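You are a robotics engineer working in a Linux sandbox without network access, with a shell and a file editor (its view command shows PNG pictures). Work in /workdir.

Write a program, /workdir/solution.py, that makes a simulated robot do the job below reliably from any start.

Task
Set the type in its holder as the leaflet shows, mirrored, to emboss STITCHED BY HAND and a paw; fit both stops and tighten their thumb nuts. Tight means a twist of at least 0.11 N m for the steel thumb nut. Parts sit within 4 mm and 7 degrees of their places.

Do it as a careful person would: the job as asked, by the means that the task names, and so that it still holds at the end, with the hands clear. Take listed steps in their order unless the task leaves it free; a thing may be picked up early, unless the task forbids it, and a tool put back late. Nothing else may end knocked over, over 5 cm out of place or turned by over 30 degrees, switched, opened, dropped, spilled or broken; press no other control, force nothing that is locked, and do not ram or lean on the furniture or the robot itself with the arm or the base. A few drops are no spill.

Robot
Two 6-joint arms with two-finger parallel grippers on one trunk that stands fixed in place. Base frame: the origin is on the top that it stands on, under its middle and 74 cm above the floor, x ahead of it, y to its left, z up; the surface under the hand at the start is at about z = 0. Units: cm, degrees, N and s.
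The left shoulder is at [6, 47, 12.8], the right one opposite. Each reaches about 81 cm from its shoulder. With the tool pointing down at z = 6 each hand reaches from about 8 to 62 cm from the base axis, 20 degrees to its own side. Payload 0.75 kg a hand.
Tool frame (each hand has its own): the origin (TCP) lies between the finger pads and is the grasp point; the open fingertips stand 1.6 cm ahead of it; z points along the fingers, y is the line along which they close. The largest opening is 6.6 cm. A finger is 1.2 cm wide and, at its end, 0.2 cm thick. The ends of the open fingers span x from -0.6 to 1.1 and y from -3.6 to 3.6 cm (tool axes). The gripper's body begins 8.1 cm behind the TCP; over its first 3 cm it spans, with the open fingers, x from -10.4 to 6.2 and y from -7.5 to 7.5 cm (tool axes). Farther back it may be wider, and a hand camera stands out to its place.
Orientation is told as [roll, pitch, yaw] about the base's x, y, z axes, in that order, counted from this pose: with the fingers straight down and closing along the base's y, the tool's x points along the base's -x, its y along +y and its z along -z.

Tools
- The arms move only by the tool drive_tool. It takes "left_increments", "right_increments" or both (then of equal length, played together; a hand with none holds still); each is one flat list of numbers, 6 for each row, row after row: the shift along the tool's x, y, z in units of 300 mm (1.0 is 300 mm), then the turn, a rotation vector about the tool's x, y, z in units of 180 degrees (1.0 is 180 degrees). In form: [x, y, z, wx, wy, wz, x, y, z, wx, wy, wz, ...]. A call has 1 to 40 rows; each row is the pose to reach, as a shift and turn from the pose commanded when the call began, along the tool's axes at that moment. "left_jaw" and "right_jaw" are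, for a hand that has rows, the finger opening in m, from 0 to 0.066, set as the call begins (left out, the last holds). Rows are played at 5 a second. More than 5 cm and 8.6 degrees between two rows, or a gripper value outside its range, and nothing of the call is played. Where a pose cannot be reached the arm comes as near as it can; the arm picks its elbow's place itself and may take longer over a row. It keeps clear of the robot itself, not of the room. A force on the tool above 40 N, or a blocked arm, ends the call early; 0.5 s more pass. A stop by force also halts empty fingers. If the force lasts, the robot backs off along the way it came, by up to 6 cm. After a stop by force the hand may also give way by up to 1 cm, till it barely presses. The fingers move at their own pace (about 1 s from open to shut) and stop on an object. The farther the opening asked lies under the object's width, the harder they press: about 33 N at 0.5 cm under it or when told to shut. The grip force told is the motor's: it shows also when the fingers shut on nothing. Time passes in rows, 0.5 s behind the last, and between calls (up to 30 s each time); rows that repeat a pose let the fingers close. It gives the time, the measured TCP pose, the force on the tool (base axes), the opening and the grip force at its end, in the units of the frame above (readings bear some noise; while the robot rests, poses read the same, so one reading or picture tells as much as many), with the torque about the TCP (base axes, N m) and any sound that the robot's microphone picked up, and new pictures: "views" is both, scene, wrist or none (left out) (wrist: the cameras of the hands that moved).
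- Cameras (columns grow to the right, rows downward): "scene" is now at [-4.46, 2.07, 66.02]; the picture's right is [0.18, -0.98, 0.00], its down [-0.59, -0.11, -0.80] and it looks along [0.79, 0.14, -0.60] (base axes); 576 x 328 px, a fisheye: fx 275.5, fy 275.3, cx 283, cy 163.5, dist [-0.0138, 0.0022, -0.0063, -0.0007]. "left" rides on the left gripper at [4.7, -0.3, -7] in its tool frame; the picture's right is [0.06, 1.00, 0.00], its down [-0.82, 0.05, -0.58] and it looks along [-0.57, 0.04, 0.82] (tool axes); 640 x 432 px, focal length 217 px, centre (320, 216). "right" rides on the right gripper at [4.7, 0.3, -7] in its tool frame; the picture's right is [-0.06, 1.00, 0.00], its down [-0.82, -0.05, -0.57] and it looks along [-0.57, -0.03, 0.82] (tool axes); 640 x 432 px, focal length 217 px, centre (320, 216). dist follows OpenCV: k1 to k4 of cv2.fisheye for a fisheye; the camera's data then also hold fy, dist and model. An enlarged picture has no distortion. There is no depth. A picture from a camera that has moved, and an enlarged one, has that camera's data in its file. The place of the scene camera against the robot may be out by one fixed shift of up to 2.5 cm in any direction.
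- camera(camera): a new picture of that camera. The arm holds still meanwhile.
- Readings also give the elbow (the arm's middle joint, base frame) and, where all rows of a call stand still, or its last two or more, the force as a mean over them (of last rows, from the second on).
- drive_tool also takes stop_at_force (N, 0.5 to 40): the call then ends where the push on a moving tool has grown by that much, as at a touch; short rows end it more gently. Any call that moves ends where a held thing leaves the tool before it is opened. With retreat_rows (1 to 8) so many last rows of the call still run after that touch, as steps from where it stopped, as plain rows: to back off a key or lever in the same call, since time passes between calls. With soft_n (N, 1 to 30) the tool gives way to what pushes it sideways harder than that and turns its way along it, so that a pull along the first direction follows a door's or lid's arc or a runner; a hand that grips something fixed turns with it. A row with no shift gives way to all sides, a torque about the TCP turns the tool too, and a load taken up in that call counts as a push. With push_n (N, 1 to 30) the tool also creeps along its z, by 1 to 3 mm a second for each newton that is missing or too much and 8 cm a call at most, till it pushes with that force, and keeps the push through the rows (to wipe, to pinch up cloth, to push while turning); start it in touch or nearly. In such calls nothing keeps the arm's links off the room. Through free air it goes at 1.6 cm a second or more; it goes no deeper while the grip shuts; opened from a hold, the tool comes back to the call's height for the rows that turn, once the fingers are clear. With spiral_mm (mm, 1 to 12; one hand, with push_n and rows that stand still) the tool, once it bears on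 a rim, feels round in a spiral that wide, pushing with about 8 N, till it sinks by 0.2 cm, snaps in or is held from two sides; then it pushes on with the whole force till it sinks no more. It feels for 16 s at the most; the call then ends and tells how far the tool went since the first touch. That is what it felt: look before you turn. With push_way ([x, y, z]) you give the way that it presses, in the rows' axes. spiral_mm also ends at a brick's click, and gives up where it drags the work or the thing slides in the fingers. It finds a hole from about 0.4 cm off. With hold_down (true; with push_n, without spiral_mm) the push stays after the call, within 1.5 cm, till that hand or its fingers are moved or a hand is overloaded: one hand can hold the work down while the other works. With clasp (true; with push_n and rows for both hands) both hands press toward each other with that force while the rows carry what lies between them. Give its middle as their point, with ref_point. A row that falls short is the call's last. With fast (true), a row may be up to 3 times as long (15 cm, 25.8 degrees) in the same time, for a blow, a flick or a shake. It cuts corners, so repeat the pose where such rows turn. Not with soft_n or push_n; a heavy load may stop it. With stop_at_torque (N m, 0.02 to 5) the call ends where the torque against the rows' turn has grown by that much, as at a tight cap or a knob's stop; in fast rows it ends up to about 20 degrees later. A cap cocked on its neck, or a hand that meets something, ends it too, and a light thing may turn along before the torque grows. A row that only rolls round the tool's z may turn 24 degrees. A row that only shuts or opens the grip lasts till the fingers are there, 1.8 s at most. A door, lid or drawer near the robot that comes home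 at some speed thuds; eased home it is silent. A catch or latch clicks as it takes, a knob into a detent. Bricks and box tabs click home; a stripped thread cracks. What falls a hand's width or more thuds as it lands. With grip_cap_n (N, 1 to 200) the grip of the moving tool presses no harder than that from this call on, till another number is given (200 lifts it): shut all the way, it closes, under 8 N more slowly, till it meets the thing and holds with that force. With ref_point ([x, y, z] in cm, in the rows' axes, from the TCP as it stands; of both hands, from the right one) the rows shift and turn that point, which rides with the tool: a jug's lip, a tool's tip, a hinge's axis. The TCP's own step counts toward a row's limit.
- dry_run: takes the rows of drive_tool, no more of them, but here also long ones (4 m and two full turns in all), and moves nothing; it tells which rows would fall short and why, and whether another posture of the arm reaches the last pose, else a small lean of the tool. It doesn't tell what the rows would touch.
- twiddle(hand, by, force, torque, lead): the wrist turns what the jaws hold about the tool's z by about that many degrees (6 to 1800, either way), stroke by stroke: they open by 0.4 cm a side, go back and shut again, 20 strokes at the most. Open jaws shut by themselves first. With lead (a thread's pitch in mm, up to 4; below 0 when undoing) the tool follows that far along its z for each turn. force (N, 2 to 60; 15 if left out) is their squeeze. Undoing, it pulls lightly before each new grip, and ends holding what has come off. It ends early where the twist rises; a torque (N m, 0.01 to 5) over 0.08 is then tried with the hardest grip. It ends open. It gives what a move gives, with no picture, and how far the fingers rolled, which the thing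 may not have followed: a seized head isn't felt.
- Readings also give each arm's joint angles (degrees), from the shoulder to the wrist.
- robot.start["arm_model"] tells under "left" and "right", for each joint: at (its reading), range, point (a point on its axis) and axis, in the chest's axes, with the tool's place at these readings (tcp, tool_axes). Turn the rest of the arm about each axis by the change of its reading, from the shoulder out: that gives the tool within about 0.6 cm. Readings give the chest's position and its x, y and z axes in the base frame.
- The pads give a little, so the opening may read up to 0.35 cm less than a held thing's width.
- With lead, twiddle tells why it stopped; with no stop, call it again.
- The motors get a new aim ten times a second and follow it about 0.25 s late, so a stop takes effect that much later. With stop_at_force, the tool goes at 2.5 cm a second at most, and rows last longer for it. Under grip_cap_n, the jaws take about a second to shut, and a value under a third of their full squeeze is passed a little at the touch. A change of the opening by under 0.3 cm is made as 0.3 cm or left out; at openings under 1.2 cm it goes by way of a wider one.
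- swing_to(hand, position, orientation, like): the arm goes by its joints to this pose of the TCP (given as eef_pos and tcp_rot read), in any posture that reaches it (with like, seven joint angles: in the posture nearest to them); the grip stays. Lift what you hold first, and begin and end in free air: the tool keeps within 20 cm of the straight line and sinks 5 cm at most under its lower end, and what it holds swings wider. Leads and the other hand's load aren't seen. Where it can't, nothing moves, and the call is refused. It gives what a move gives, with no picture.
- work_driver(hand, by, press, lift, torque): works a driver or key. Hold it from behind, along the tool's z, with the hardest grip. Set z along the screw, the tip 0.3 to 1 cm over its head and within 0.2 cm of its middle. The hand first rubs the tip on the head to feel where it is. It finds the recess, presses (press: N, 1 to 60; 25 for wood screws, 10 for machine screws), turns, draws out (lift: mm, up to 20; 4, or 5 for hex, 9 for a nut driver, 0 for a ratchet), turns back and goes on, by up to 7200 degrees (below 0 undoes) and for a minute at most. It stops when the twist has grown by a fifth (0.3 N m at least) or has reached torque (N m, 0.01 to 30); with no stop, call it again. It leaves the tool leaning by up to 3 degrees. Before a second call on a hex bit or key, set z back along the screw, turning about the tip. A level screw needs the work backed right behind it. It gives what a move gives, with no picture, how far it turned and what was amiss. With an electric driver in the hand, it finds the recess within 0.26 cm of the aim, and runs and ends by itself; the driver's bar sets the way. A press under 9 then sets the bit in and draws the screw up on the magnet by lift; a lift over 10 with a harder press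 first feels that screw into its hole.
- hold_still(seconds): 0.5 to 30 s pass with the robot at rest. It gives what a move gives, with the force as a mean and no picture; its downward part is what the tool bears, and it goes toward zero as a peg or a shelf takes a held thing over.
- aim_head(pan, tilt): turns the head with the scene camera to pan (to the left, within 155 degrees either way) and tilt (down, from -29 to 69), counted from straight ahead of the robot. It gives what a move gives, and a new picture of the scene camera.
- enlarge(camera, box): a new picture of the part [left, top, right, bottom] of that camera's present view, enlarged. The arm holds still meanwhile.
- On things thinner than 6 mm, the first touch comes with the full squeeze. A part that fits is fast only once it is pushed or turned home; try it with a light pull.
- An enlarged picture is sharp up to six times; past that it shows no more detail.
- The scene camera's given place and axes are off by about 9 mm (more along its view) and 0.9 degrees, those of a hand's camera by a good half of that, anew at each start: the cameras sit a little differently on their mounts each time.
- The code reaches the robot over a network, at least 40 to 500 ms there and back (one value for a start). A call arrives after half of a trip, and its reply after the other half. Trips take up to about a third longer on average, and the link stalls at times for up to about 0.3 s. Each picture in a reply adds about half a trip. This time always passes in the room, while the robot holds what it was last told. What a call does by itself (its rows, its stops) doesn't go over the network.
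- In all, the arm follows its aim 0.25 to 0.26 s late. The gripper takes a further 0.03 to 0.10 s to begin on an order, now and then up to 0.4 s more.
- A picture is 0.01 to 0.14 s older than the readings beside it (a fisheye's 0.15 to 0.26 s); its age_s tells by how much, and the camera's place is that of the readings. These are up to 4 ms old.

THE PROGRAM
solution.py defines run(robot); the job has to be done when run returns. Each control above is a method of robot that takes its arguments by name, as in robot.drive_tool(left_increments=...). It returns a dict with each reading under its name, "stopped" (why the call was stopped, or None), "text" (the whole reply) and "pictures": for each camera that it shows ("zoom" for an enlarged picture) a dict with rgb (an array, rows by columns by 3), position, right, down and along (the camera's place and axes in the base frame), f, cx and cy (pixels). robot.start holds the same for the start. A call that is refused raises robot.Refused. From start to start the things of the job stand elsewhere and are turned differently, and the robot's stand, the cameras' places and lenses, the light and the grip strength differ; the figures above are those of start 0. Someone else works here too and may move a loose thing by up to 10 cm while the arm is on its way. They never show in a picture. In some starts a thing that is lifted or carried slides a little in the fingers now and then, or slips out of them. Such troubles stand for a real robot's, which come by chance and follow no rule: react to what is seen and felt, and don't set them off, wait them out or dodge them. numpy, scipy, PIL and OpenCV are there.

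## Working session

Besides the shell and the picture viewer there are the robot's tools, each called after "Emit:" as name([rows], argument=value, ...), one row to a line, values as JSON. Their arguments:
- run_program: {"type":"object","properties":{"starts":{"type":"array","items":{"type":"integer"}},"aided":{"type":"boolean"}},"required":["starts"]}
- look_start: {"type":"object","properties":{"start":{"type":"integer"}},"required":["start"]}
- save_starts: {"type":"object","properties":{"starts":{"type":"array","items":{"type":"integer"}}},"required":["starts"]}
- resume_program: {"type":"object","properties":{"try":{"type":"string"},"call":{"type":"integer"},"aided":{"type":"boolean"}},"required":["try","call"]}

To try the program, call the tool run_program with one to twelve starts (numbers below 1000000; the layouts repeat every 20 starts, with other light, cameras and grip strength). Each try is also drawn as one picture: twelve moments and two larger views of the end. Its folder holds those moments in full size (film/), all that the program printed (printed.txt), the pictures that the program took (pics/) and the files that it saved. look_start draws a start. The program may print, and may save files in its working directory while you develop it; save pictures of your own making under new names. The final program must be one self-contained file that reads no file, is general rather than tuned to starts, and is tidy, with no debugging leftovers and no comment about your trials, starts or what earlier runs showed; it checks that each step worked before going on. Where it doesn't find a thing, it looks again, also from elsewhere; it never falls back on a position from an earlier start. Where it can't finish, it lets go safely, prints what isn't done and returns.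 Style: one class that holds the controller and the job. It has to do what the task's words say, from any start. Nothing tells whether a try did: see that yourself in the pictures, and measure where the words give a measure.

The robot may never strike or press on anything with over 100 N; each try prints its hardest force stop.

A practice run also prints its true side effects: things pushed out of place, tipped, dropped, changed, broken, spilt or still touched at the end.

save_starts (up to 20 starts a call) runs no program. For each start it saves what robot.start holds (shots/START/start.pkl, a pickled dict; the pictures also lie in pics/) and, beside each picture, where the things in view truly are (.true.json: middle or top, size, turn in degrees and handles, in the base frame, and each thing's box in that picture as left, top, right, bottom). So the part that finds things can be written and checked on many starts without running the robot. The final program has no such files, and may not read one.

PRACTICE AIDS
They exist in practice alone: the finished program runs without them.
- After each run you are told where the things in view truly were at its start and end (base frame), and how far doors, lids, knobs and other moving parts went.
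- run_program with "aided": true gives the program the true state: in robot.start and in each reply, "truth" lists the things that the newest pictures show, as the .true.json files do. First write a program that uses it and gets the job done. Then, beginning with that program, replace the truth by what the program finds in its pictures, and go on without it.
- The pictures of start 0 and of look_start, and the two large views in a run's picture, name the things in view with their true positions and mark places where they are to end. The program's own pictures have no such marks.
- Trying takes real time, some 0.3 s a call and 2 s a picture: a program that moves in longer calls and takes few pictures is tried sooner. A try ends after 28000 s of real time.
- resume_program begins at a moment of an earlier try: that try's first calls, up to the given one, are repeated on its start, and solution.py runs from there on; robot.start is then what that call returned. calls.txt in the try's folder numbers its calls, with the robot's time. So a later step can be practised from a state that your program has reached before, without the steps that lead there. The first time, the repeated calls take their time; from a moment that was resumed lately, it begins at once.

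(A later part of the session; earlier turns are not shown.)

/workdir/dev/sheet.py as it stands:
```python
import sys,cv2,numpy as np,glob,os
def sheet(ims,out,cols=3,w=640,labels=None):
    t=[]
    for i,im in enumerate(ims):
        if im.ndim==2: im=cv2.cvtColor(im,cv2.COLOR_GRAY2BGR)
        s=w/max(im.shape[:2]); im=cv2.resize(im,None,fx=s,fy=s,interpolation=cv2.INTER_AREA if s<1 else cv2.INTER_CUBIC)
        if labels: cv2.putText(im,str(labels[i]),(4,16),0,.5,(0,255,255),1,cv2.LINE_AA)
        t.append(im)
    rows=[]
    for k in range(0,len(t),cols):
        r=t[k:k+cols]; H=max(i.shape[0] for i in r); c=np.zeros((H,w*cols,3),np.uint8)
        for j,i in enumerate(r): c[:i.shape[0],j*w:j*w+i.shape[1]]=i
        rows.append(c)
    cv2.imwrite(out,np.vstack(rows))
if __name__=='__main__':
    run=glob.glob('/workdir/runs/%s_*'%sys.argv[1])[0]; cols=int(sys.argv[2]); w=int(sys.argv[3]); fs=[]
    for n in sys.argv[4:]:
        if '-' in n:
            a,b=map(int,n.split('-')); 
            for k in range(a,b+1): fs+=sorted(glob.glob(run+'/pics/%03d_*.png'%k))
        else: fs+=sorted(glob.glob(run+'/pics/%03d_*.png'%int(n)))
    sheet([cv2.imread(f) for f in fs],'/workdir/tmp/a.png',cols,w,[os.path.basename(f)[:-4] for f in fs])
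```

```bash
cd /workdir; ls runs runs/006_start4 dev; cat > dev/kin.py <<'E'
import numpy as np, pickle
from scipy.spatial.transform import Rotation as Rot
R0=np.diag([-1.,1.,-1.])
def rot(rpy): return Rot.from_euler('xyz',rpy,degrees=True).as_matrix()@R0
def rpy(R): return Rot.from_matrix(R@R0).as_euler('xyz',degrees=True)
IDX=[0,1,3,4,5,6]
class Arm:
    def __init__(s,m,chest=(0,0,12.81)):
        s.q0=np.array(m['at'])[IDX]; s.pt=np.array(m['point'])[IDX]+chest; a=np.array(m['axis'])[IDX]; s.ax=a/np.linalg.norm(a,axis=1)[:,None]
        s.tcp=np.array(m['tcp'])+chest; s.R=Rot.from_matrix(np.array(m['tool_axes']).T).as_matrix()
    def fk(s,q,jac=False):
        R=np.eye(3); t=np.zeros(3); A=[];P=[]
        for i in range(6):
            A.append(R@s.ax[i]); P.append(R@s.pt[i]+t)
            Q=Rot.from_rotvec(s.ax[i]*np.radians(q[i]-s.q0[i])).as_matrix()
            t=R@(s.pt[i]-Q@s.pt[i])+t; R=R@Q
        p=R@s.tcp+t; Rt=R@s.R
        if jac: 
            A=np.array(A);P=np.array(P)
            return p,Rt,np.vstack([np.cross(A,p-P).T,A.T])*np.pi/180
        return p,Rt
    def ik(s,p,R,q):
        q=np.array(q,float)
        for it in range(30):
            a,B,J=s.fk(q,True); e=np.r_[p-a,Rot.from_matrix(R@B.T).as_rotvec()]
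            d=np.linalg.solve(J,e); q+=d*min(1,20/max(1e-9,abs(d).max()))
            if abs(d).max()<1e-5: break
        return q
E
python3 - <<'E'
import sys; sys.path.insert(0,'dev')
from kin import *
np.set_printoptions(precision=2,suppress=True,linewidth=200)
L=pickle.load(open('runs/006_start4/log.pkl','rb')); M=pickle.load(open('runs/006_start4/arm.pkl','rb'))
for l in L:
    h=l['tag'].split()[0]
    if h!='right': continue
    A=Arm(M[h]); st=l['state']; q=np.array(st[h+'_joint angles'])[IDX]
    p=np.array(st[h+'_eef_pos']); R=rot(st[h+'_tcp_rot'])
    qm=A.ik(p,R,q); qc=A.ik(*l['cmd'][h],q)
    print(l['tag'][6:].ljust(6),'%5.1f'%st['clock'],l['cmd'][h][0],p-l['cmd'][h][0],'dq',qm-qc) if ('turn' not in l['tag']) else print(l['tag'][6:],'dq',qm-qc, 'qc',qc[3:])
E
```

```text
dev:
__pycache__
ex.py
sheet.py

runs:
002_start1
003_start4
004_start4
005_start4
006_start4

runs/006_start4:
arm.pkl
calls.txt
film
film.png
log.pkl
pics
printed.txt
solution.py
swing    3.0 [32. -4. 14.] [-0.06 -0.43 -0.58] dq [-0.23 -0.03  1.17  0.1  -0.14 -0.25]
base     6.4 [32. -2.  9.] [-0.01 -0.32 -0.61] dq [-0.16  0.42  0.45 -0.02  0.16 -0.25]
hold     9.1 [32. -2.  9.] [-0.01 -0.29 -0.63] dq [-0.14  0.49  0.37 -0.02  0.17 -0.24]
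hold    11.7 [32. -2.  9.] [-0.01 -0.27 -0.65] dq [-0.13  0.54  0.32 -0.02  0.17 -0.22]
hold    14.3 [32. -2.  9.] [-0.01 -0.28 -0.7 ] dq [-0.14  0.54  0.42 -0.02  0.07 -0.33]
hold    16.9 [32. -2.  9.] [-0.01 -0.26 -0.73] dq [-0.13  0.59  0.38 -0.02  0.06 -0.32]
step0   17.7 [32.2 -2.   9. ] [-0.21 -0.26 -0.73] dq [ 0.07  0.35  0.8  -0.02 -0.12 -0.13]
step0   18.6 [32.4 -2.   9. ] [-0.2  -0.21 -0.71] dq [ 0.1   0.34  0.78 -0.06 -0.23  0.11]
step0   19.5 [32.6 -2.   9. ] [-0.2  -0.18 -0.66] dq [ 0.11  0.38  0.61 -0.06 -0.1   0.12]
step0   20.5 [32.8 -2.   9. ] [-0.28 -0.1  -0.67] dq [ 0.23  0.45  0.51 -0.06 -0.06  0.24]
step0   21.4 [33. -2.  9.] [-0.3  -0.12 -0.73] dq [ 0.24  0.4   0.71 -0.07 -0.22  0.25]
step0   22.3 [33.2 -2.   9. ] [-0.3  -0.07 -0.71] dq [ 0.27  0.49  0.51 -0.07 -0.1   0.18]
step0   23.3 [33. -2.  9.] [-0.09 -0.06 -0.7 ] dq [ 0.08  0.77 -0.01 -0.07  0.13 -0.01]
step0   24.2 [32.8 -2.   9. ] [ 0.01 -0.15 -0.92] dq [-0.07  1.1  -0.15 -0.05  0.31 -0.16]
step0   25.1 [32.6 -2.   9. ] [ 0.05 -0.15 -1.04] dq [-0.09  1.26 -0.22 -0.1   0.29 -0.27]
step0   26.0 [32.4 -2.   9. ] [ 0.1  -0.18 -1.17] dq [-0.17  1.43 -0.25 -0.06  0.3  -0.25]
step0   27.0 [32.2 -2.   9. ] [ 0.09 -0.18 -1.38] dq [-0.14  1.76 -0.42 -0.12  0.45 -0.21]
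step0   27.9 [32. -2.  9.] [ 0.02 -0.24 -1.74] dq [-0.12  2.01 -0.15 -0.09  0.29 -0.18]
step0   28.8 [31.8 -2.   9. ] [ 0.04 -0.25 -1.89] dq [-0.16  2.19 -0.18 -0.05  0.27 -0.23]
step0   29.8 [31.6 -2.   9. ] [-0.04 -0.32 -2.17] dq [-0.1   2.34  0.12 -0.11  0.13 -0.25]
step0   30.7 [31.4 -2.   9. ] [-0.03 -0.31 -2.29] dq [-0.1   2.61 -0.12 -0.11  0.32 -0.25]
step0   31.6 [31.2 -2.   9. ] [-0.03 -0.33 -2.4 ] dq [-0.13  2.74 -0.11 -0.07  0.32 -0.28]
step0   32.7 [31. -2.  9.] [-0.04 -0.31 -2.44] dq [-0.11  2.79 -0.11 -0.06  0.28 -0.27]
step0   33.6 [30.8 -2.   9. ] [-0.02 -0.32 -2.44] dq [-0.14  2.79 -0.11 -0.05  0.27 -0.29]
step0   34.5 [31. -2.  9.] [-0.23 -0.32 -2.42] dq [ 0.07  2.55  0.27 -0.05  0.13 -0.09]
step0   35.5 [31.2 -2.   9. ] [-0.41 -0.3  -2.35] dq [ 0.27  2.25  0.66 -0.09 -0.09  0.11]
step0   36.4 [31.4 -2.   9. ] [-0.32 -0.25 -2.1 ] dq [ 0.19  2.07  0.48 -0.03 -0.04  0.12]
step0   37.3 [31.6 -2.   9. ] [-0.4  -0.28 -2.  ] dq [ 0.26  1.76  0.82 -0.08 -0.21  0.2 ]
step0   38.3 [31.8 -2.   9. ] [-0.3  -0.17 -1.64] dq [ 0.24  1.63  0.34 -0.11  0.05  0.17]
step0   39.2 [32. -2.  9.] [-0.34 -0.17 -1.47] dq [ 0.27  1.32  0.54 -0.1  -0.08  0.2 ]
step1   40.1 [32.  -1.8  9. ] [-0.25 -0.22 -1.07] dq [ 0.17  0.85  0.58 -0.13 -0.01  0.09]
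step1   41.1 [32.  -1.6  9. ] [-0.15 -0.24 -0.75] dq [ 0.05  0.42  0.71 -0.1  -0.15 -0.03]
step1   42.0 [32.  -1.4  9. ] [-0.06 -0.26 -0.62] dq [-0.05  0.43  0.44 -0.1   0.11 -0.13]
step1   42.9 [32.  -1.2  9. ] [-0.05 -0.35 -0.64] dq [-0.1   0.26  0.78 -0.1  -0.06 -0.19]
step1   43.8 [32. -1.  9.] [-0.07 -0.3  -0.68] dq [-0.06  0.35  0.69 -0.1  -0.06 -0.24]
step1   44.8 [32.  -0.8  9. ] [ 0.02 -0.32 -0.7 ] dq [-0.17  0.34  0.74 -0.05 -0.19 -0.36]
step1   45.7 [32. -1.  9.] [ 0.01 -0.12 -0.75] dq [-0.04  0.86 -0.08 -0.1   0.2  -0.22]
step1   46.6 [32.  -1.2  9. ] [-0.07 -0.04 -0.97] dq [ 0.07  1.32 -0.47 -0.07  0.49 -0.11]
step1   47.6 [32.  -1.4  9. ] [-0.12  0.   -1.29] dq [ 0.16  1.74 -0.58 -0.13  0.49  0.09]
step1   48.5 [32.  -1.6  9. ] [-0.18 -0.02 -1.64] dq [ 0.2   2.07 -0.48 -0.11  0.42  0.13]
step1   49.4 [32.  -1.8  9. ] [-0.19 -0.11 -2.11] dq [ 0.16  2.56 -0.42 -0.1   0.45  0.1 ]
step1   50.4 [32. -2.  9.] [-0.19 -0.25 -2.48] dq [ 0.08  2.75 -0.01 -0.09  0.21  0.03]
step1   51.3 [32.  -2.2  9. ] [-0.26 -0.16 -2.58] dq [ 0.2   2.9  -0.07 -0.09  0.12  0.14]
step1   52.2 [32.  -2.4  9. ] [-0.24 -0.15 -2.45] dq [ 0.18  2.88 -0.27 -0.1   0.34  0.13]
step1   53.2 [32.  -2.6  9. ] [-0.21 -0.19 -2.45] dq [ 0.14  2.84 -0.18 -0.11  0.29  0.09]
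step1   54.1 [32.  -2.8  9. ] [-0.18 -0.19 -2.38] dq [ 0.11  2.84 -0.3  -0.11  0.41  0.06]
step1   55.0 [32. -3.  9.] [-0.25 -0.22 -2.36] dq [ 0.16  2.7  -0.07 -0.12  0.32  0.12]
step1   56.0 [32.  -3.2  9. ] [-0.23 -0.25 -2.41] dq [ 0.13  2.69  0.06 -0.12  0.2   0.09]
step1   56.9 [32. -3.  9.] [-0.19 -0.36 -2.24] dq [ 0.02  2.26  0.46 -0.11  0.01 -0.03]
step1   57.8 [32.  -2.8  9. ] [-0.13 -0.47 -2.09] dq [-0.11  1.86  0.85 -0.09 -0.21 -0.17]
step1   58.8 [32.  -2.6  9. ] [-0.05 -0.45 -1.65] dq [-0.18  1.42  0.75 -0.06 -0.11 -0.26]
step1   59.7 [32.  -2.4  9. ] [-0.05 -0.37 -1.32] dq [-0.1   1.09  0.67 -0.16 -0.11 -0.16]
step1   60.7 [32.  -2.2  9. ] [ 0.05 -0.28 -0.79] dq [-0.16  0.61  0.47 -0.11 -0.1  -0.24]
step1   61.7 [32. -2.  9.] [ 0.02 -0.26 -0.69] dq [-0.14  0.5   0.47 -0.06 -0.07 -0.23]
step2   62.6 [32.  -2.   9.2] [-0.03 -0.27 -0.88] dq [-0.06  0.63  0.61 -0.16 -0.17 -0.13]
step2   63.5 [32.  -2.   9.4] [-0.07 -0.3  -0.92] dq [-0.05  0.64  0.67 -0.12 -0.1  -0.13]
step2   64.4 [32.  -2.   9.6] [-0.08 -0.33 -1.04] dq [-0.07  0.71  0.77 -0.09 -0.14 -0.15]
step2   65.4 [32.  -2.   9.8] [-0.06 -0.3  -1.08] dq [-0.06  0.87  0.56 -0.14 -0.01 -0.13]
step2   66.3 [32. -2. 10.] [-0.03 -0.22 -1.06] dq [-0.05  0.87  0.53 -0.12 -0.2  -0.12]
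step2   67.2 [32.  -2.  10.2] [-0.07 -0.28 -1.17] dq [-0.04  0.91  0.67 -0.14 -0.16 -0.11]
step2   68.2 [32. -2. 10.] [-0.03 -0.21 -0.88] dq [-0.05  0.94  0.06 -0.09  0.34 -0.24]
step2   69.1 [32.  -2.   9.8] [-0.01 -0.15 -0.68] dq [-0.05  0.84 -0.15 -0.07  0.43 -0.23]
step2   70.0 [32.  -2.   9.6] [ 0.07 -0.03 -0.52] dq [-0.05  0.83 -0.45 -0.09  0.38 -0.23]
step2   71.0 [32.  -2.   9.4] [ 0.05 -0.06 -0.46] dq [-0.04  0.73 -0.38 -0.09  0.41 -0.23]
step2   71.9 [32.  -2.   9.2] [ 0.05 -0.07 -0.44] dq [-0.05  0.7  -0.38 -0.09  0.43 -0.23]
step2   72.8 [32. -2.  9.] [ 0.03 -0.08 -0.44] dq [-0.04  0.66 -0.31 -0.09  0.4  -0.22]
step2   73.7 [32.  -2.   8.8] [ 0.02 -0.09 -0.42] dq [-0.03  0.62 -0.28 -0.09  0.41 -0.22]
step2   74.7 [32.  -2.   8.6] [ 0.   -0.13 -0.44] dq [-0.04  0.53 -0.08 -0.09  0.3  -0.22]
step2   75.6 [32.  -2.   8.4] [ 0.03 -0.11 -0.32] dq [-0.05  0.56 -0.36 -0.1   0.56 -0.23]
step2   76.5 [32.  -2.   8.2] [ 0.02 -0.11 -0.29] dq [-0.03  0.43 -0.18 -0.13  0.38 -0.21]
step2   77.5 [32. -2.  8.] [ 0.01 -0.1  -0.22] dq [-0.02  0.41 -0.29 -0.13  0.5  -0.19]
step2   78.4 [32.  -2.   7.8] [ 0.02 -0.1  -0.23] dq [-0.04  0.35 -0.17 -0.08  0.35 -0.23]
step2   79.3 [32. -2.  8.] [ 0.01 -0.11 -0.46] dq [-0.02  0.49  0.03 -0.13  0.1  -0.19]
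step2   80.3 [32.  -2.   8.2] [-0.05 -0.18 -0.68] dq [ 0.    0.56  0.34 -0.15 -0.06 -0.17]
step2   81.3 [32.  -2.   8.4] [-0.1  -0.27 -0.87] dq [-0.01  0.69  0.48 -0.12  0.03 -0.18]
step2   82.2 [32.  -2.   8.6] [-0.11 -0.3  -0.96] dq [-0.03  0.76  0.54 -0.09  0.04 -0.21]
step2   83.1 [32.  -2.   8.8] [-0.09 -0.31 -1.05] dq [-0.05  0.79  0.65 -0.09 -0.11 -0.23]
step2   84.1 [32. -2.  9.] [-0.12 -0.33 -1.19] dq [-0.03  0.95  0.65 -0.1  -0.04 -0.2 ]
turn0 dq [-0.29  1.3  -0.    0.26  0.45 -0.52] qc [ -0.86  80.09 150.4 ]
turn0 dq [-0.1   1.66  0.38  0.13 -0.25 -0.3 ] qc [ -1.75  79.3  150.91]
turn0 dq [-0.14  2.06  0.13  0.26 -0.01 -0.47] qc [ -2.66  78.52 151.43]
turn0 dq [ 0.2   1.73  0.73 -0.19 -0.49  0.27] qc [ -1.75  79.3  150.91]
turn0 dq [ 0.2   1.27  0.57 -0.24 -0.01  0.16] qc [ -0.86  80.09 150.4 ]
turn0 dq [ 0.2   0.87  0.88 -0.36 -0.34  0.17] qc [  0.02  80.9  149.92]
turn0 dq [ 0.14  0.45  0.82 -0.33 -0.31  0.19] qc [  0.89  81.71 149.46]
turn0 dq [ 0.19  0.34  0.56 -0.23 -0.12  0.22] qc [  1.76  82.53 149.02]
turn0 dq [ 0.16  0.25  0.81 -0.23 -0.27  0.18] qc [  2.61  83.37 148.6 ]
turn0 dq [-0.2   0.9  -0.25  0.15  0.85 -0.28] qc [  1.76  82.53 149.02]
turn0 dq [-0.14  1.29 -0.21  0.13  0.28 -0.25] qc [  0.89  81.71 149.46]
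turn0 dq [-0.17  1.71 -0.23  0.06  0.41 -0.27] qc [  0.02  80.9  149.92]
turn1 dq [ 0.05  2.37 -0.4  -0.35  0.6   0.02] qc [  0.53  79.5  149.64]
turn1 dq [ 0.26  2.7  -0.04 -0.42  0.21  0.34] qc [  1.06  78.12 149.34]
turn1 dq [ 0.26  2.84 -0.32 -0.31  0.54  0.4 ] qc [  1.59  76.74 149.01]
turn1 dq [ 0.02  2.15  0.72  0.05 -0.17 -0.01] qc [  1.06  78.12 149.34]
turn1 dq [-0.18  1.41  0.54  0.06 -0.06 -0.2 ] qc [  0.53  79.5  149.64]
turn1 dq [-0.1   0.69  0.63  0.02 -0.16 -0.1 ] qc [  0.02  80.9  149.92]
turn1 dq [-0.19  0.46  0.32  0.17  0.13 -0.2 ] qc [ -0.48  82.3  150.19]
turn1 dq [-0.18  0.45  0.42  0.21 -0.05 -0.28] qc [ -0.97  83.72 150.43]
turn1 dq [-0.21  0.31  0.63  0.21 -0.13 -0.3 ] qc [ -1.46  85.14 150.65]
turn1 dq [-0.    1.11 -0.36 -0.08  0.58 -0.07] qc [ -0.97  83.72 150.43]
turn1 dq [ 0.18  1.8  -0.13 -0.17  0.42  0.04] qc [ -0.48  82.3  150.19]
turn1 dq [ 0.13  2.62 -0.25  0.06  0.33 -0.06] qc [  0.02  80.9  149.92]
turn2 dq [ 0.13  2.55 -0.14 -0.2   0.26  0.29] qc [  0.02  80.9  148.92]
turn2 dq [ 0.08  2.49 -0.06 -0.11  0.21  0.22] qc [  0.02  80.9  147.92]
turn2 dq [ 0.01  2.47 -0.06 -0.02  0.2   0.14] qc [  0.02  80.9  146.92]
turn2 dq [-0.03  2.45 -0.02 -0.12  0.2  -0.08] qc [  0.02  80.9  147.92]
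turn2 dq [-0.03  2.44  0.09 -0.    0.16 -0.3 ] qc [  0.02  80.9  148.92]
turn2 dq [-0.02  2.41  0.13 -0.18  0.14 -0.26] qc [  0.02  80.9  149.92]
turn2 dq [ 0.03  2.33  0.21 -0.17 -0.   -0.22] qc [  0.02  80.9  150.92]
turn2 dq [ 0.02  2.37  0.1  -0.05  0.13 -0.54] qc [  0.02  80.9  151.92]
turn2 dq [-0.    2.32  0.15  0.15  0.09 -0.3 ] qc [  0.02  80.9  152.92]
turn2 dq [ 0.02  2.24  0.55 -0.05 -0.33  0.35] qc [  0.02  80.9  151.92]
turn2 dq [-0.    2.23  0.53  0.13 -0.3   0.2 ] qc [  0.02  80.9  150.92]
turn2 dq [ 0.02  2.21  0.67 -0.05 -0.37  0.25] qc [  0.02  80.9  149.92]
pose   119.9 [31.07 -7.6   9.01] [-0.19 -0.03 -2.05] dq [ 0.16  2.69 -0.28  0.06  0.12  0.06]
pose   122.1 [33.69 -2.49 10.96] [-0.1  -0.24 -0.64] dq [-0.09  0.3   0.71  0.11 -0.11  0.5 ]
pose   124.3 [32.97 -3.27 11.85] [ 0.05 -0.17 -2.46] dq [-0.13  2.75 -0.02 -0.06  0.04  0.25]
pose   126.4 [28.17 -6.03 11.77] [ 0.14 -0.26 -2.02] dq [-0.32  2.35  0.21  0.03 -0.06  0.26]
pose   128.6 [29.98 -6.31 10.12] [-0.23 -0.31 -0.47] dq [ 0.13  0.27  0.5  -0.21  0.38  0.39]
pose   130.7 [30.72 -1.07 10.82] [ 0.1  -0.29 -0.73] dq [-0.27  0.21  1.04  0.07 -0.65 -0.38]
pose   132.8 [29.22 -2.1  13.25] [ 0.11 -0.01 -2.39] dq [-0.11  2.61  0.17 -0.01 -0.41 -0.43]
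pose   135.0 [29.68 -3.88 14.87] [-0.11  0.11 -2.24] dq [ 0.14  2.5   0.17  0.09 -0.19 -0.15]
pose   137.1 [33.77 -5.8  11.79] [-0.18 -0.01 -0.57] dq [ 0.19  0.56  0.16 -0.06  0.08  0.  ]
pose   138.8 [29.66 -1.29 14.79] [-0.05 -0.32 -0.64] dq [-0.06 -0.18  1.52 -0.15 -0.66  0.44]
pose   140.6 [31.1  -0.93 12.36] [-0.11 -0.21 -0.47] dq [-0.05  0.07  0.78  0.12 -0.16  0.04]
pose   142.3 [32.66 -4.9  14.42] [-0.15 -0.11 -2.29] dq [ 0.04  2.21  0.72  0.1  -0.27  0.2 ]
pose   144.0 [28.24 -4.23 11.22] [-0.09 -0.26 -2.15] dq [-0.03  2.48  0.14 -0.04  0.27  0.34]
pose   145.7 [28.37 -5.13 13.97] [-0.25 -0.22 -2.54] dq [ 0.15  2.38  1.12  0.   -0.5   0.04]
```

```bash
cd /workdir
cat > dev/vis.py <<'E'
import numpy as np, cv2
from scipy.spatial import ConvexHull
from scipy.spatial.transform import Rotation as Rot
def T(R=np.eye(3),p=(0,0,0)):
    M=np.eye(4); M[:3,:3]=R; M[:3,3]=p; return M
def inv(M): return T(M[:3,:3].T,-M[:3,:3].T@M[:3,3])
def ap(M,P): return np.asarray(P)@M[:3,:3].T+M[:3,3]
def tw(d): return T(Rot.from_rotvec(d[3:]).as_matrix(),d[:3])
def untw(M): return np.r_[M[:3,3],Rot.from_matrix(M[:3,:3]).as_rotvec()]
def rz(a): return Rot.from_euler('z',a,degrees=True).as_matrix()
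def campose(p): return T(Rot.from_matrix(np.c_[p['right'],p['down'],p['along']]).as_matrix(),p['position'])
def proj(p,P): return P[...,:2]/P[...,2:]*p['f']+[p['cx'],p['cy']]
def solid(V):
    V=np.array(V,float); H=ConvexHull(V); eq=H.equations; E=[];N=[]
    for i,(s,nb) in enumerate(zip(H.simplices,H.neighbors)):
        for k,j in enumerate(nb):
            if j>i and eq[i,:3]@eq[j,:3]<.9999: E.append(np.delete(s,k)); N.append([eq[i],eq[j]])
    return dict(V=V,E=np.array(E),N=np.array(N),F=np.unique(eq.round(6),axis=0))
def box(x,y,z): return [(a,b,c) for a in x for b in y for c in z]
def samples(solids,Tco,pic,step=10,occl=()):
    c=inv(Tco)[:3,3]; out=[]
    for si,S in enumerate(solids):
        fr=(S['N'][...,:3]@c+S['N'][...,3])>0; sharp=(S['N'][:,0,:3]*S['N'][:,1,:3]).sum(1)<.85
        for ei in np.nonzero((fr.sum(1)==1)|(fr.all(1)&sharp))[0]:
            a,b=S['V'][S['E'][ei]]; t=np.linspace(0,1,65); Q=ap(Tco,a+t[:,None]*(b-a))
            if Q[:,2].max()<1.5: continue
            ok=Q[:,2]>1.5; t=t[ok]; u=proj(pic,Q[ok]); L=np.r_[0,np.cumsum(np.linalg.norm(np.diff(u,axis=0),axis=1))]
            if L[-1]<1: continue
            n=max(1,int(L[-1]/step+.5)); tt=np.interp((np.arange(n)+.5)/n*L[-1],L,t)
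            out.append(np.c_[a+tt[:,None]*(b-a),np.tile(np.r_[(b-a)/np.linalg.norm(b-a),si,ei,L[-1]/n],(n,1)),tt])
    o=np.vstack(out); u=proj(pic,ap(Tco,o[:,:3])); H,W=pic['rgb'].shape[:2]
    o=o[(u>2).all(1)&(u<[W-3,H-3]).all(1)]
    P=o[:,:3]; keep=np.ones(len(o),bool)
    for S in list(solids)+list(occl):
        F=S['F']; d0=P@F[:,:3].T+F[:,3]+.004; d1=F[:,:3]@c+F[:,3]+.004
        with np.errstate(all='ignore'): t=d0/(d0-d1)
        lo=np.where((d0>0)&(d1<=0),t,0).max(1); hi=np.where((d0<=0)&(d1>0),t,1).min(1)
        keep&=((d0>0)&(d1>0)).any(1)|(lo>=hi)
    return o[keep]
def feat(rgb,sig):
    return cv2.GaussianBlur(np.log(rgb.astype(np.float32)+25),(0,0),sig)
def profiles(F,u,t,L,R,ds=1.):
    n=np.c_[-t[:,1],t[:,0]]; s=np.arange(-R-1,R+2)*ds; k=np.linspace(-.4,.4,5)
    G=u[:,None,None]+s[None,:,None,None]*n[:,None,None]+(k[None,:]*L[:,None])[:,None,:,None]*t[:,None,None]-.5
    G=G.reshape(len(u),-1,2).astype(np.float32)
    I=cv2.remap(F,G[...,0],G[...,1],cv2.INTER_LINEAR,borderMode=cv2.BORDER_REPLICATE).reshape(len(u),len(s),5,-1).mean(2)
    D=(I[:,2:]-I[:,:-2])/2; m=D.mean(2)
    return np.sqrt(m**2+3*((D-m[...,None])**2).mean(2)),n
def peaks(g,K=5):
    a,b,c=g[:,:-2],g[:,1:-1],g[:,2:]; pk=np.where((b>a)&(b>=c),b,0); i=np.argsort(-pk,1)[:,:K]; tk=lambda x:np.take_along_axis(x,i,1)
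    off=np.clip((tk(a)-tk(c))/(2*(tk(a)-2*tk(b)+tk(c))-1e-9),-.5,.5)
    return i+1+off-(g.shape[1]-1)/2,tk(pk)
def jac(pic,Tco,P,n):
    Q=ap(Tco,P); g=np.c_[n,-(n*Q[:,:2]).sum(1)/Q[:,2]]*(pic['f']/Q[:,2:]); g=g@Tco[:3,:3]
    return np.c_[g,np.cross(P,g)]
def fit(solids,Tco,pic,C,mask=None,stages=((30,4),(10,2),(5,1)),M=40,g0=.02,rng=np.random.default_rng(0),step=10):
    T0=Tco; Ci=np.linalg.inv(C)
    for st,(R,sg) in enumerate(stages):
        o=samples(solids,Tco,pic,step); u=proj(pic,ap(Tco,o[:,:3]))
        if mask is not None: k=mask[u[:,1].astype(int),u[:,0].astype(int)]==0; o=o[k]; u=u[k]
        t=proj(pic,ap(Tco,o[:,:3]+.01*o[:,3:6]))-u; t/=np.linalg.norm(t,axis=1)[:,None]
        g,n=profiles(feat(pic['rgb'],max(1,sg/2)),u,t,np.maximum(o[:,8],3),R); s,a=peaks(g); a=a**2/(a**2+(g0/max(1,sg/2))**2)
        J=jac(pic,Tco,o[:,:3],n); w0=np.minimum(o[:,8]/step,1); d0=untw(inv(T0)@Tco)
        Cs=np.linalg.inv(Ci+J.T@J/len(J)/(R/2.5)**2)
        D=rng.multivariate_normal(np.zeros(6),Cs,M); D[0]=0
        for sig in np.geomspace(max(R/3,sg),sg,8).tolist()+[sg]*2:
            r=s[None]-(D@J.T)[...,None]; w=a*np.exp(-r*r/2/sig**2); tot=w.sum(2); W=w0*tot/(tot+.3); rm=(w*r).sum(2)/(tot+1e-9)
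            A=np.einsum('mn,ni,nj->mij',W,J,J,optimize=True)/sig**2/3+Ci; b=(W*rm)@J/sig**2/3-(D+d0)@Ci
            D=D+np.linalg.solve(A,b[...,None])[...,0]
        sc=(w0*np.log1p(w.max(2)/.3)).sum(1)/3-.5*np.einsum('mi,ij,mj->m',D+d0,Ci,D+d0); k=sc.argmax(); Tco=Tco@tw(D[k])
    j=w[k].argmax(1); ii=np.arange(len(j))
    return Tco,dict(score=(w0*w[k].max(1)).sum()/w0.sum(),o=o,uv=u+s[ii,j][:,None]*n,n=n,w=w[k].max(1),cov=np.linalg.inv(A[k]))
def draw(solids,Tco,pic,z=1,col=(0,0,255),im=None):
    if im is None: im=cv2.resize(pic['rgb'][...,::-1],None,fx=z,fy=z,interpolation=cv2.INTER_CUBIC)
    o=samples(solids,Tco,pic,6/z)
    for u in proj(pic,ap(Tco,o[:,:3])): cv2.circle(im,tuple(((u*z-.5)*16).astype(int).tolist()),8,col,-1,cv2.LINE_AA,4)
    return im
G0=dict(hp=.6,hr=1.2,xw=8.2,x0=-4.3,yi=1.15,yo=3.25,c=.1,xs=-7.15,ys=2.2,zs=2.7,rs=.25,cs=.08,hw=1.2,cz=.1)
def holder_v(g):
    hp,hr,c=g['hp'],g['hr'],g['c']
    S=[box((-9.4,9.4),(-4.6,4.6),(0,hp)),box((g['xw'],9.4),(-4.6,4.6),(hp,g['hw']))]
    for a,b in ((-4.6,-g['yo']),(-g['yi'],g['yi']),(g['yo'],4.6)):
        S.append(box((g['x0'],g['xw']),(a,b),(hp,hr-g['cz']))+box((g['x0'],g['xw']),(a+c,b-c),(hr,)))
    an=np.arange(16)*np.pi/8
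    for y in (-g['ys'],g['ys']):
        S.append([(g['xs']+r*np.cos(a),y+r*np.sin(a),z) for r,z in ((g['rs'],hp),(g['rs'],g['zs']-g['cs']),(g['rs']-g['cs'],g['zs'])) for a in an])
    return S
def holder(g=G0): return [solid(v) for v in holder_v(g)]
def darkmask(pic,k=9):
    m=(cv2.GaussianBlur(pic['rgb'],(0,0),1.5).max(2)<62).astype(np.uint8); m=cv2.morphologyEx(m,cv2.MORPH_OPEN,np.ones((9,9),np.uint8))
    n,l=cv2.connectedComponents(m); m=np.isin(l,np.unique(l[-2][l[-2]>0])).astype(np.uint8)
    return cv2.dilate(m,np.ones((k,k),np.uint8))
E
python3 - <<'E'
import sys,pickle,time; sys.path.insert(0,'dev')
from vis import *; from sheet import sheet
np.set_printoptions(precision=2,suppress=True,linewidth=200)
L=pickle.load(open('runs/004_start4/log.pkl','rb')); H=holder(); Th=T(rz(-90),(32.5,-2,0)); ims=[]
for i in (0,1,3,5,7,9):
    p=L[i]['pic']; T0=inv(campose(p))@Th; t=time.time(); z=p['f']/217
    C=np.diag([1.5,1.5,1.,.08,.08,.08])**2
    T1,inf=fit(H,T0,p,C,darkmask(p),stages=((int(40*z),4*z),(int(12*z),2*z),(6,1.5),(4,1)),M=100)
    print(i,p['f'],inf['score'],untw(inv(campose(p))@Th@inv(T1))*[1,1,1,57.3,57.3,57.3],time.time()-t)
    ims.append(draw(H,T1,p))
sheet(ims,'tmp/a.png',3,640)
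E
```

```text
0 216.7 0.6869530384582075 [ 0.38  0.3  -0.68  2.62 -1.85  2.43] 0.19649720191955566
1 425.5 0.5714169740638378 [ 0.73  1.19 -0.53  5.   -2.53  2.12] 0.34189820289611816
3 216.7 0.5597584809817907 [ 0.22  0.03 -0.63  2.31 -1.71  2.81] 0.2329730987548828
5 312.0 0.663759996461237 [ 0.01 -0.84 -0.73 -0.96 -0.28  3.67] 0.23764276504516602
7 312.0 0.5478493187316096 [ 0.73  0.26 -0.66  1.78 -2.84  1.39] 0.24142718315124512
9 585.0 0.4320094805865861 [ 0.88  0.53 -0.39  2.31 -3.12  0.73] 0.2546658515930176
```

View /workdir/tmp/a.png

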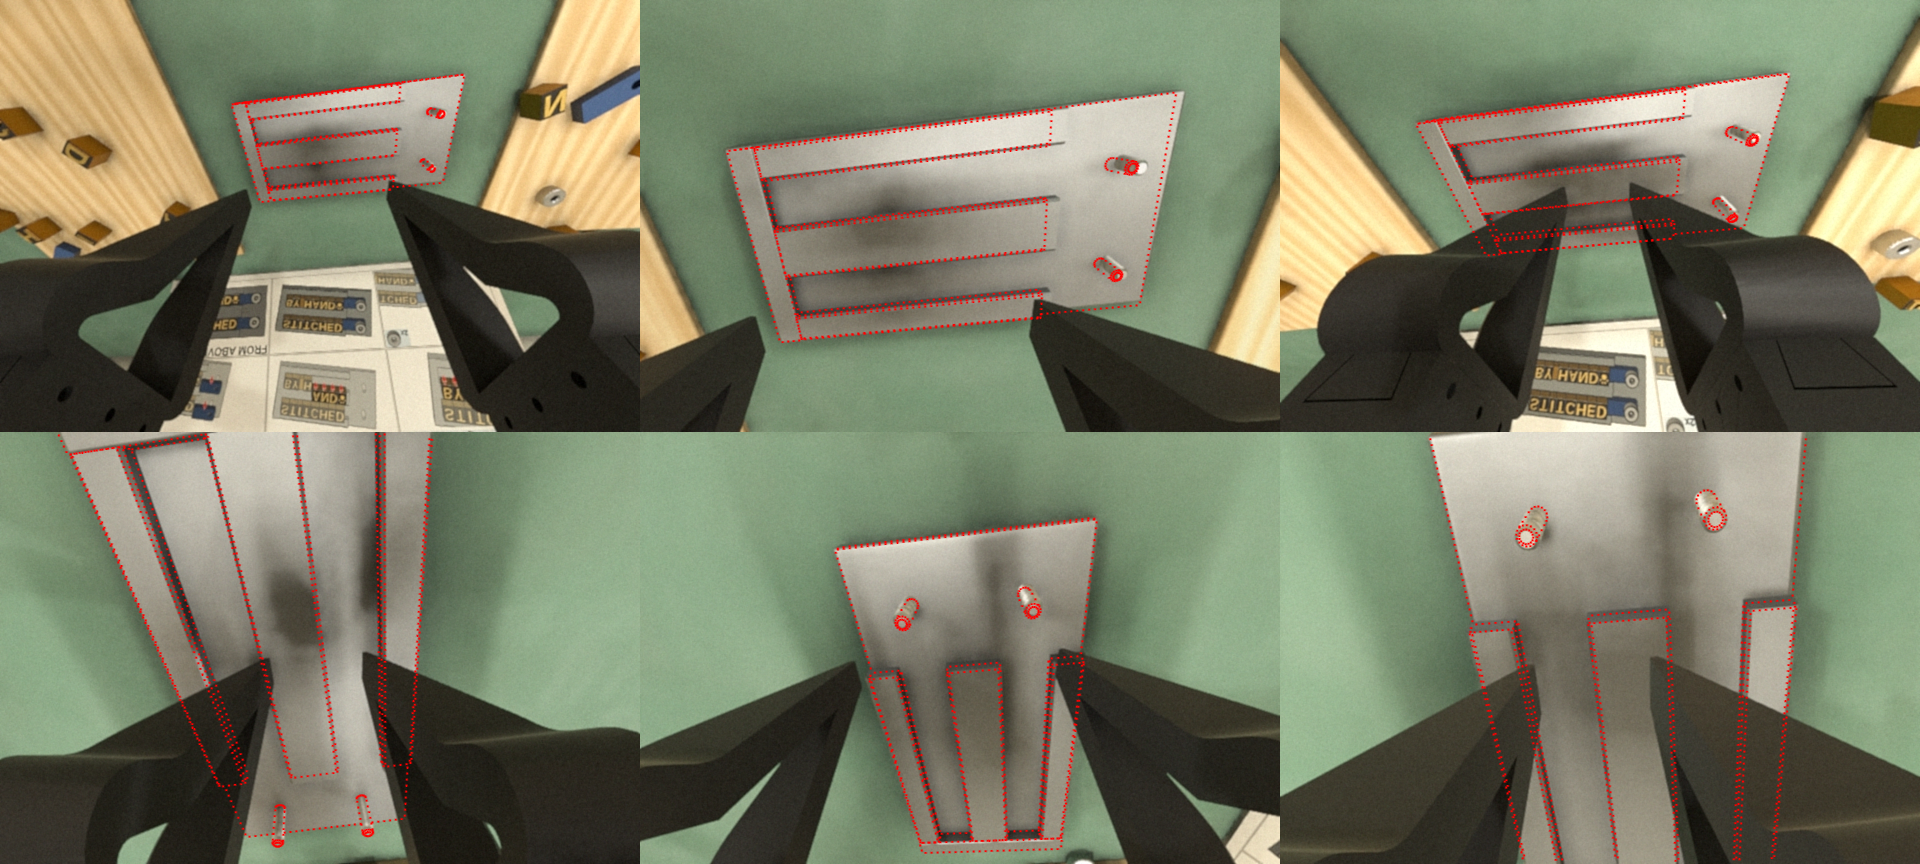

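```bash
cd /workdir; cat > dev/ba_holder.py <<'E'
import sys,pickle,time; sys.path.insert(0,'dev')
from vis import *; from sheet import sheet
from scipy.optimize import least_squares
np.set_printoptions(precision=2,suppress=True,linewidth=200)
groups=[]
L=pickle.load(open('runs/004_start4/log.pkl','rb'))
for idx in ((0,1),(2,3),(4,5),(6,7)): groups.append([L[i]['pic'] for i in idx])
L=pickle.load(open('runs/005_start4/log.pkl','rb'))
for t in 'abcd': groups.append([l['pic'] for l in L if l['tag']==t])
L=pickle.load(open('runs/006_start4/log.pkl','rb'))
groups+=[[l['pic']] for l in L if l['tag'].endswith('pose')][::3]
groups+=[[l['pic']] for l in L if l['tag'].endswith('base')]
del L
g=dict(G0); g.update(x0=-4.5,xw=8.2); Th=T(rz(-90),(32.5,-2,0)); H=holder(g)
W=[]
for G in groups:
    p=G[0]; z=p['f']/217
    T1,inf=fit(H,inv(campose(p))@Th,p,np.diag([1.5,1.5,1.,.06,.06,.06])**2,darkmask(p),stages=((int(30*z),3*z),(int(10*z),2*z),(6,1.5),(4,1)),M=200)
    W.append(campose(p)@T1)
keys=list(g)
for it in range(6):
    H=holder(g); obs=[]
    for gi,G in enumerate(groups):
        for p in G:
            Tc=inv(campose(p))@W[gi]; z=p['f']/217; o=samples(H,Tc,p,12); u=proj(p,ap(Tc,o[:,:3]))
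            k=darkmask(p)[u[:,1].astype(int),u[:,0].astype(int)]==0; o=o[k];u=u[k]
            t=proj(p,ap(Tc,o[:,:3]+.01*o[:,3:6]))-u; t/=np.linalg.norm(t,axis=1)[:,None]
            sg=max(1.,z*(1.6,1.2,.8,.6,.5,.5)[it]); gg,n=profiles(feat(p['rgb'],1),u,t,np.maximum(o[:,8],3),int(3*sg)+2); s,a=peaks(gg); w=a**2/(a**2+.015**2)*np.exp(-s*s/2/sg**2)
            j=w.argmax(1); k=w.max(1)>.1; uv=u+s[np.arange(len(j)),j][:,None]*n
            E=np.array([H[int(a)]['E'][int(b)] for a,b in o[:,6:8]])+np.r_[0,np.cumsum([len(S['V']) for S in H])][o[:,6].astype(int)][:,None]
            obs.append((gi,p,inv(campose(p)),E[k],o[k,9],uv[k],n[k],np.sqrt(np.minimum(o[k,8]/12,1)*w.max(1)[k])))
    def res(x):
        V=np.vstack(holder_v(dict(zip(keys,x)))); r=[]; Ws=[W[i]@tw(x[len(keys)+6*i:][:6]) for i in range(len(W))]
        for gi,p,Ci,E,t,uv,n,w in obs:
            P=V[E[:,0]]+t[:,None]*(V[E[:,1]]-V[E[:,0]]); r.append(((proj(p,ap(Ci@Ws[gi],P))-uv)*n).sum(1)*w)
        return np.concatenate(r)
    s=least_squares(res,np.r_[[g[k] for k in keys],np.zeros(6*len(W))],loss='soft_l1',f_scale=.7,max_nfev=8)
    g=dict(zip(keys,s.x)); W=[W[i]@tw(s.x[len(keys)+6*i:][:6]) for i in range(len(W))]
    print({k:round(float(v),3) for k,v in g.items()},np.median(abs(s.fun)))
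H=holder(g); ims=[draw(H,inv(campose(p))@W[gi],p) for gi in (4,6,7) for p in groups[gi]]
sheet(ims,'tmp/a.png',3,640)
E
python3 dev/ba_holder.py
```

```text
{'hp': 0.59, 'hr': 1.253, 'xw': 8.21, 'x0': -4.506, 'yi': 1.147, 'yo': 3.262, 'c': 0.092, 'xs': -7.168, 'ys': 2.204, 'zs': 2.676, 'rs': 0.242, 'cs': 0.062, 'hw': 1.197, 'cz': 0.113} 0.5869350927596462
{'hp': 0.601, 'hr': 1.302, 'xw': 8.205, 'x0': -4.517, 'yi': 1.146, 'yo': 3.268, 'c': 0.086, 'xs': -7.201, 'ys': 2.216, 'zs': 2.63, 'rs': 0.237, 'cs': 0.038, 'hw': 1.26, 'cz': 0.132} 0.5406196772122
{'hp': 0.649, 'hr': 1.39, 'xw': 8.178, 'x0': -4.522, 'yi': 1.151, 'yo': 3.273, 'c': 0.09, 'xs': -7.216, 'ys': 2.223, 'zs': 2.679, 'rs': 0.232, 'cs': 0.028, 'hw': 1.371, 'cz': 0.145} 0.4722165725847909
{'hp': 0.682, 'hr': 1.451, 'xw': 8.156, 'x0': -4.52, 'yi': 1.156, 'yo': 3.275, 'c': 0.094, 'xs': -7.217, 'ys': 2.222, 'zs': 2.721, 'rs': 0.228, 'cs': 0.021, 'hw': 1.429, 'cz': 0.154} 0.43401583081016476
{'hp': 0.704, 'hr': 1.487, 'xw': 8.139, 'x0': -4.53, 'yi': 1.165, 'yo': 3.27, 'c': 0.102, 'xs': -7.225, 'ys': 2.222, 'zs': 2.74, 'rs': 0.226, 'cs': 0.016, 'hw': 1.455, 'cz': 0.182} 0.3915886541271157
{'hp': 0.717, 'hr': 1.511, 'xw': 8.131, 'x0': -4.529, 'yi': 1.167, 'yo': 3.27, 'c': 0.104, 'xs': -7.227, 'ys': 2.222, 'zs': 2.75, 'rs': 0.225, 'cs': 0.013, 'hw': 1.484, 'cz': 0.185} 0.37630503667492277
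```

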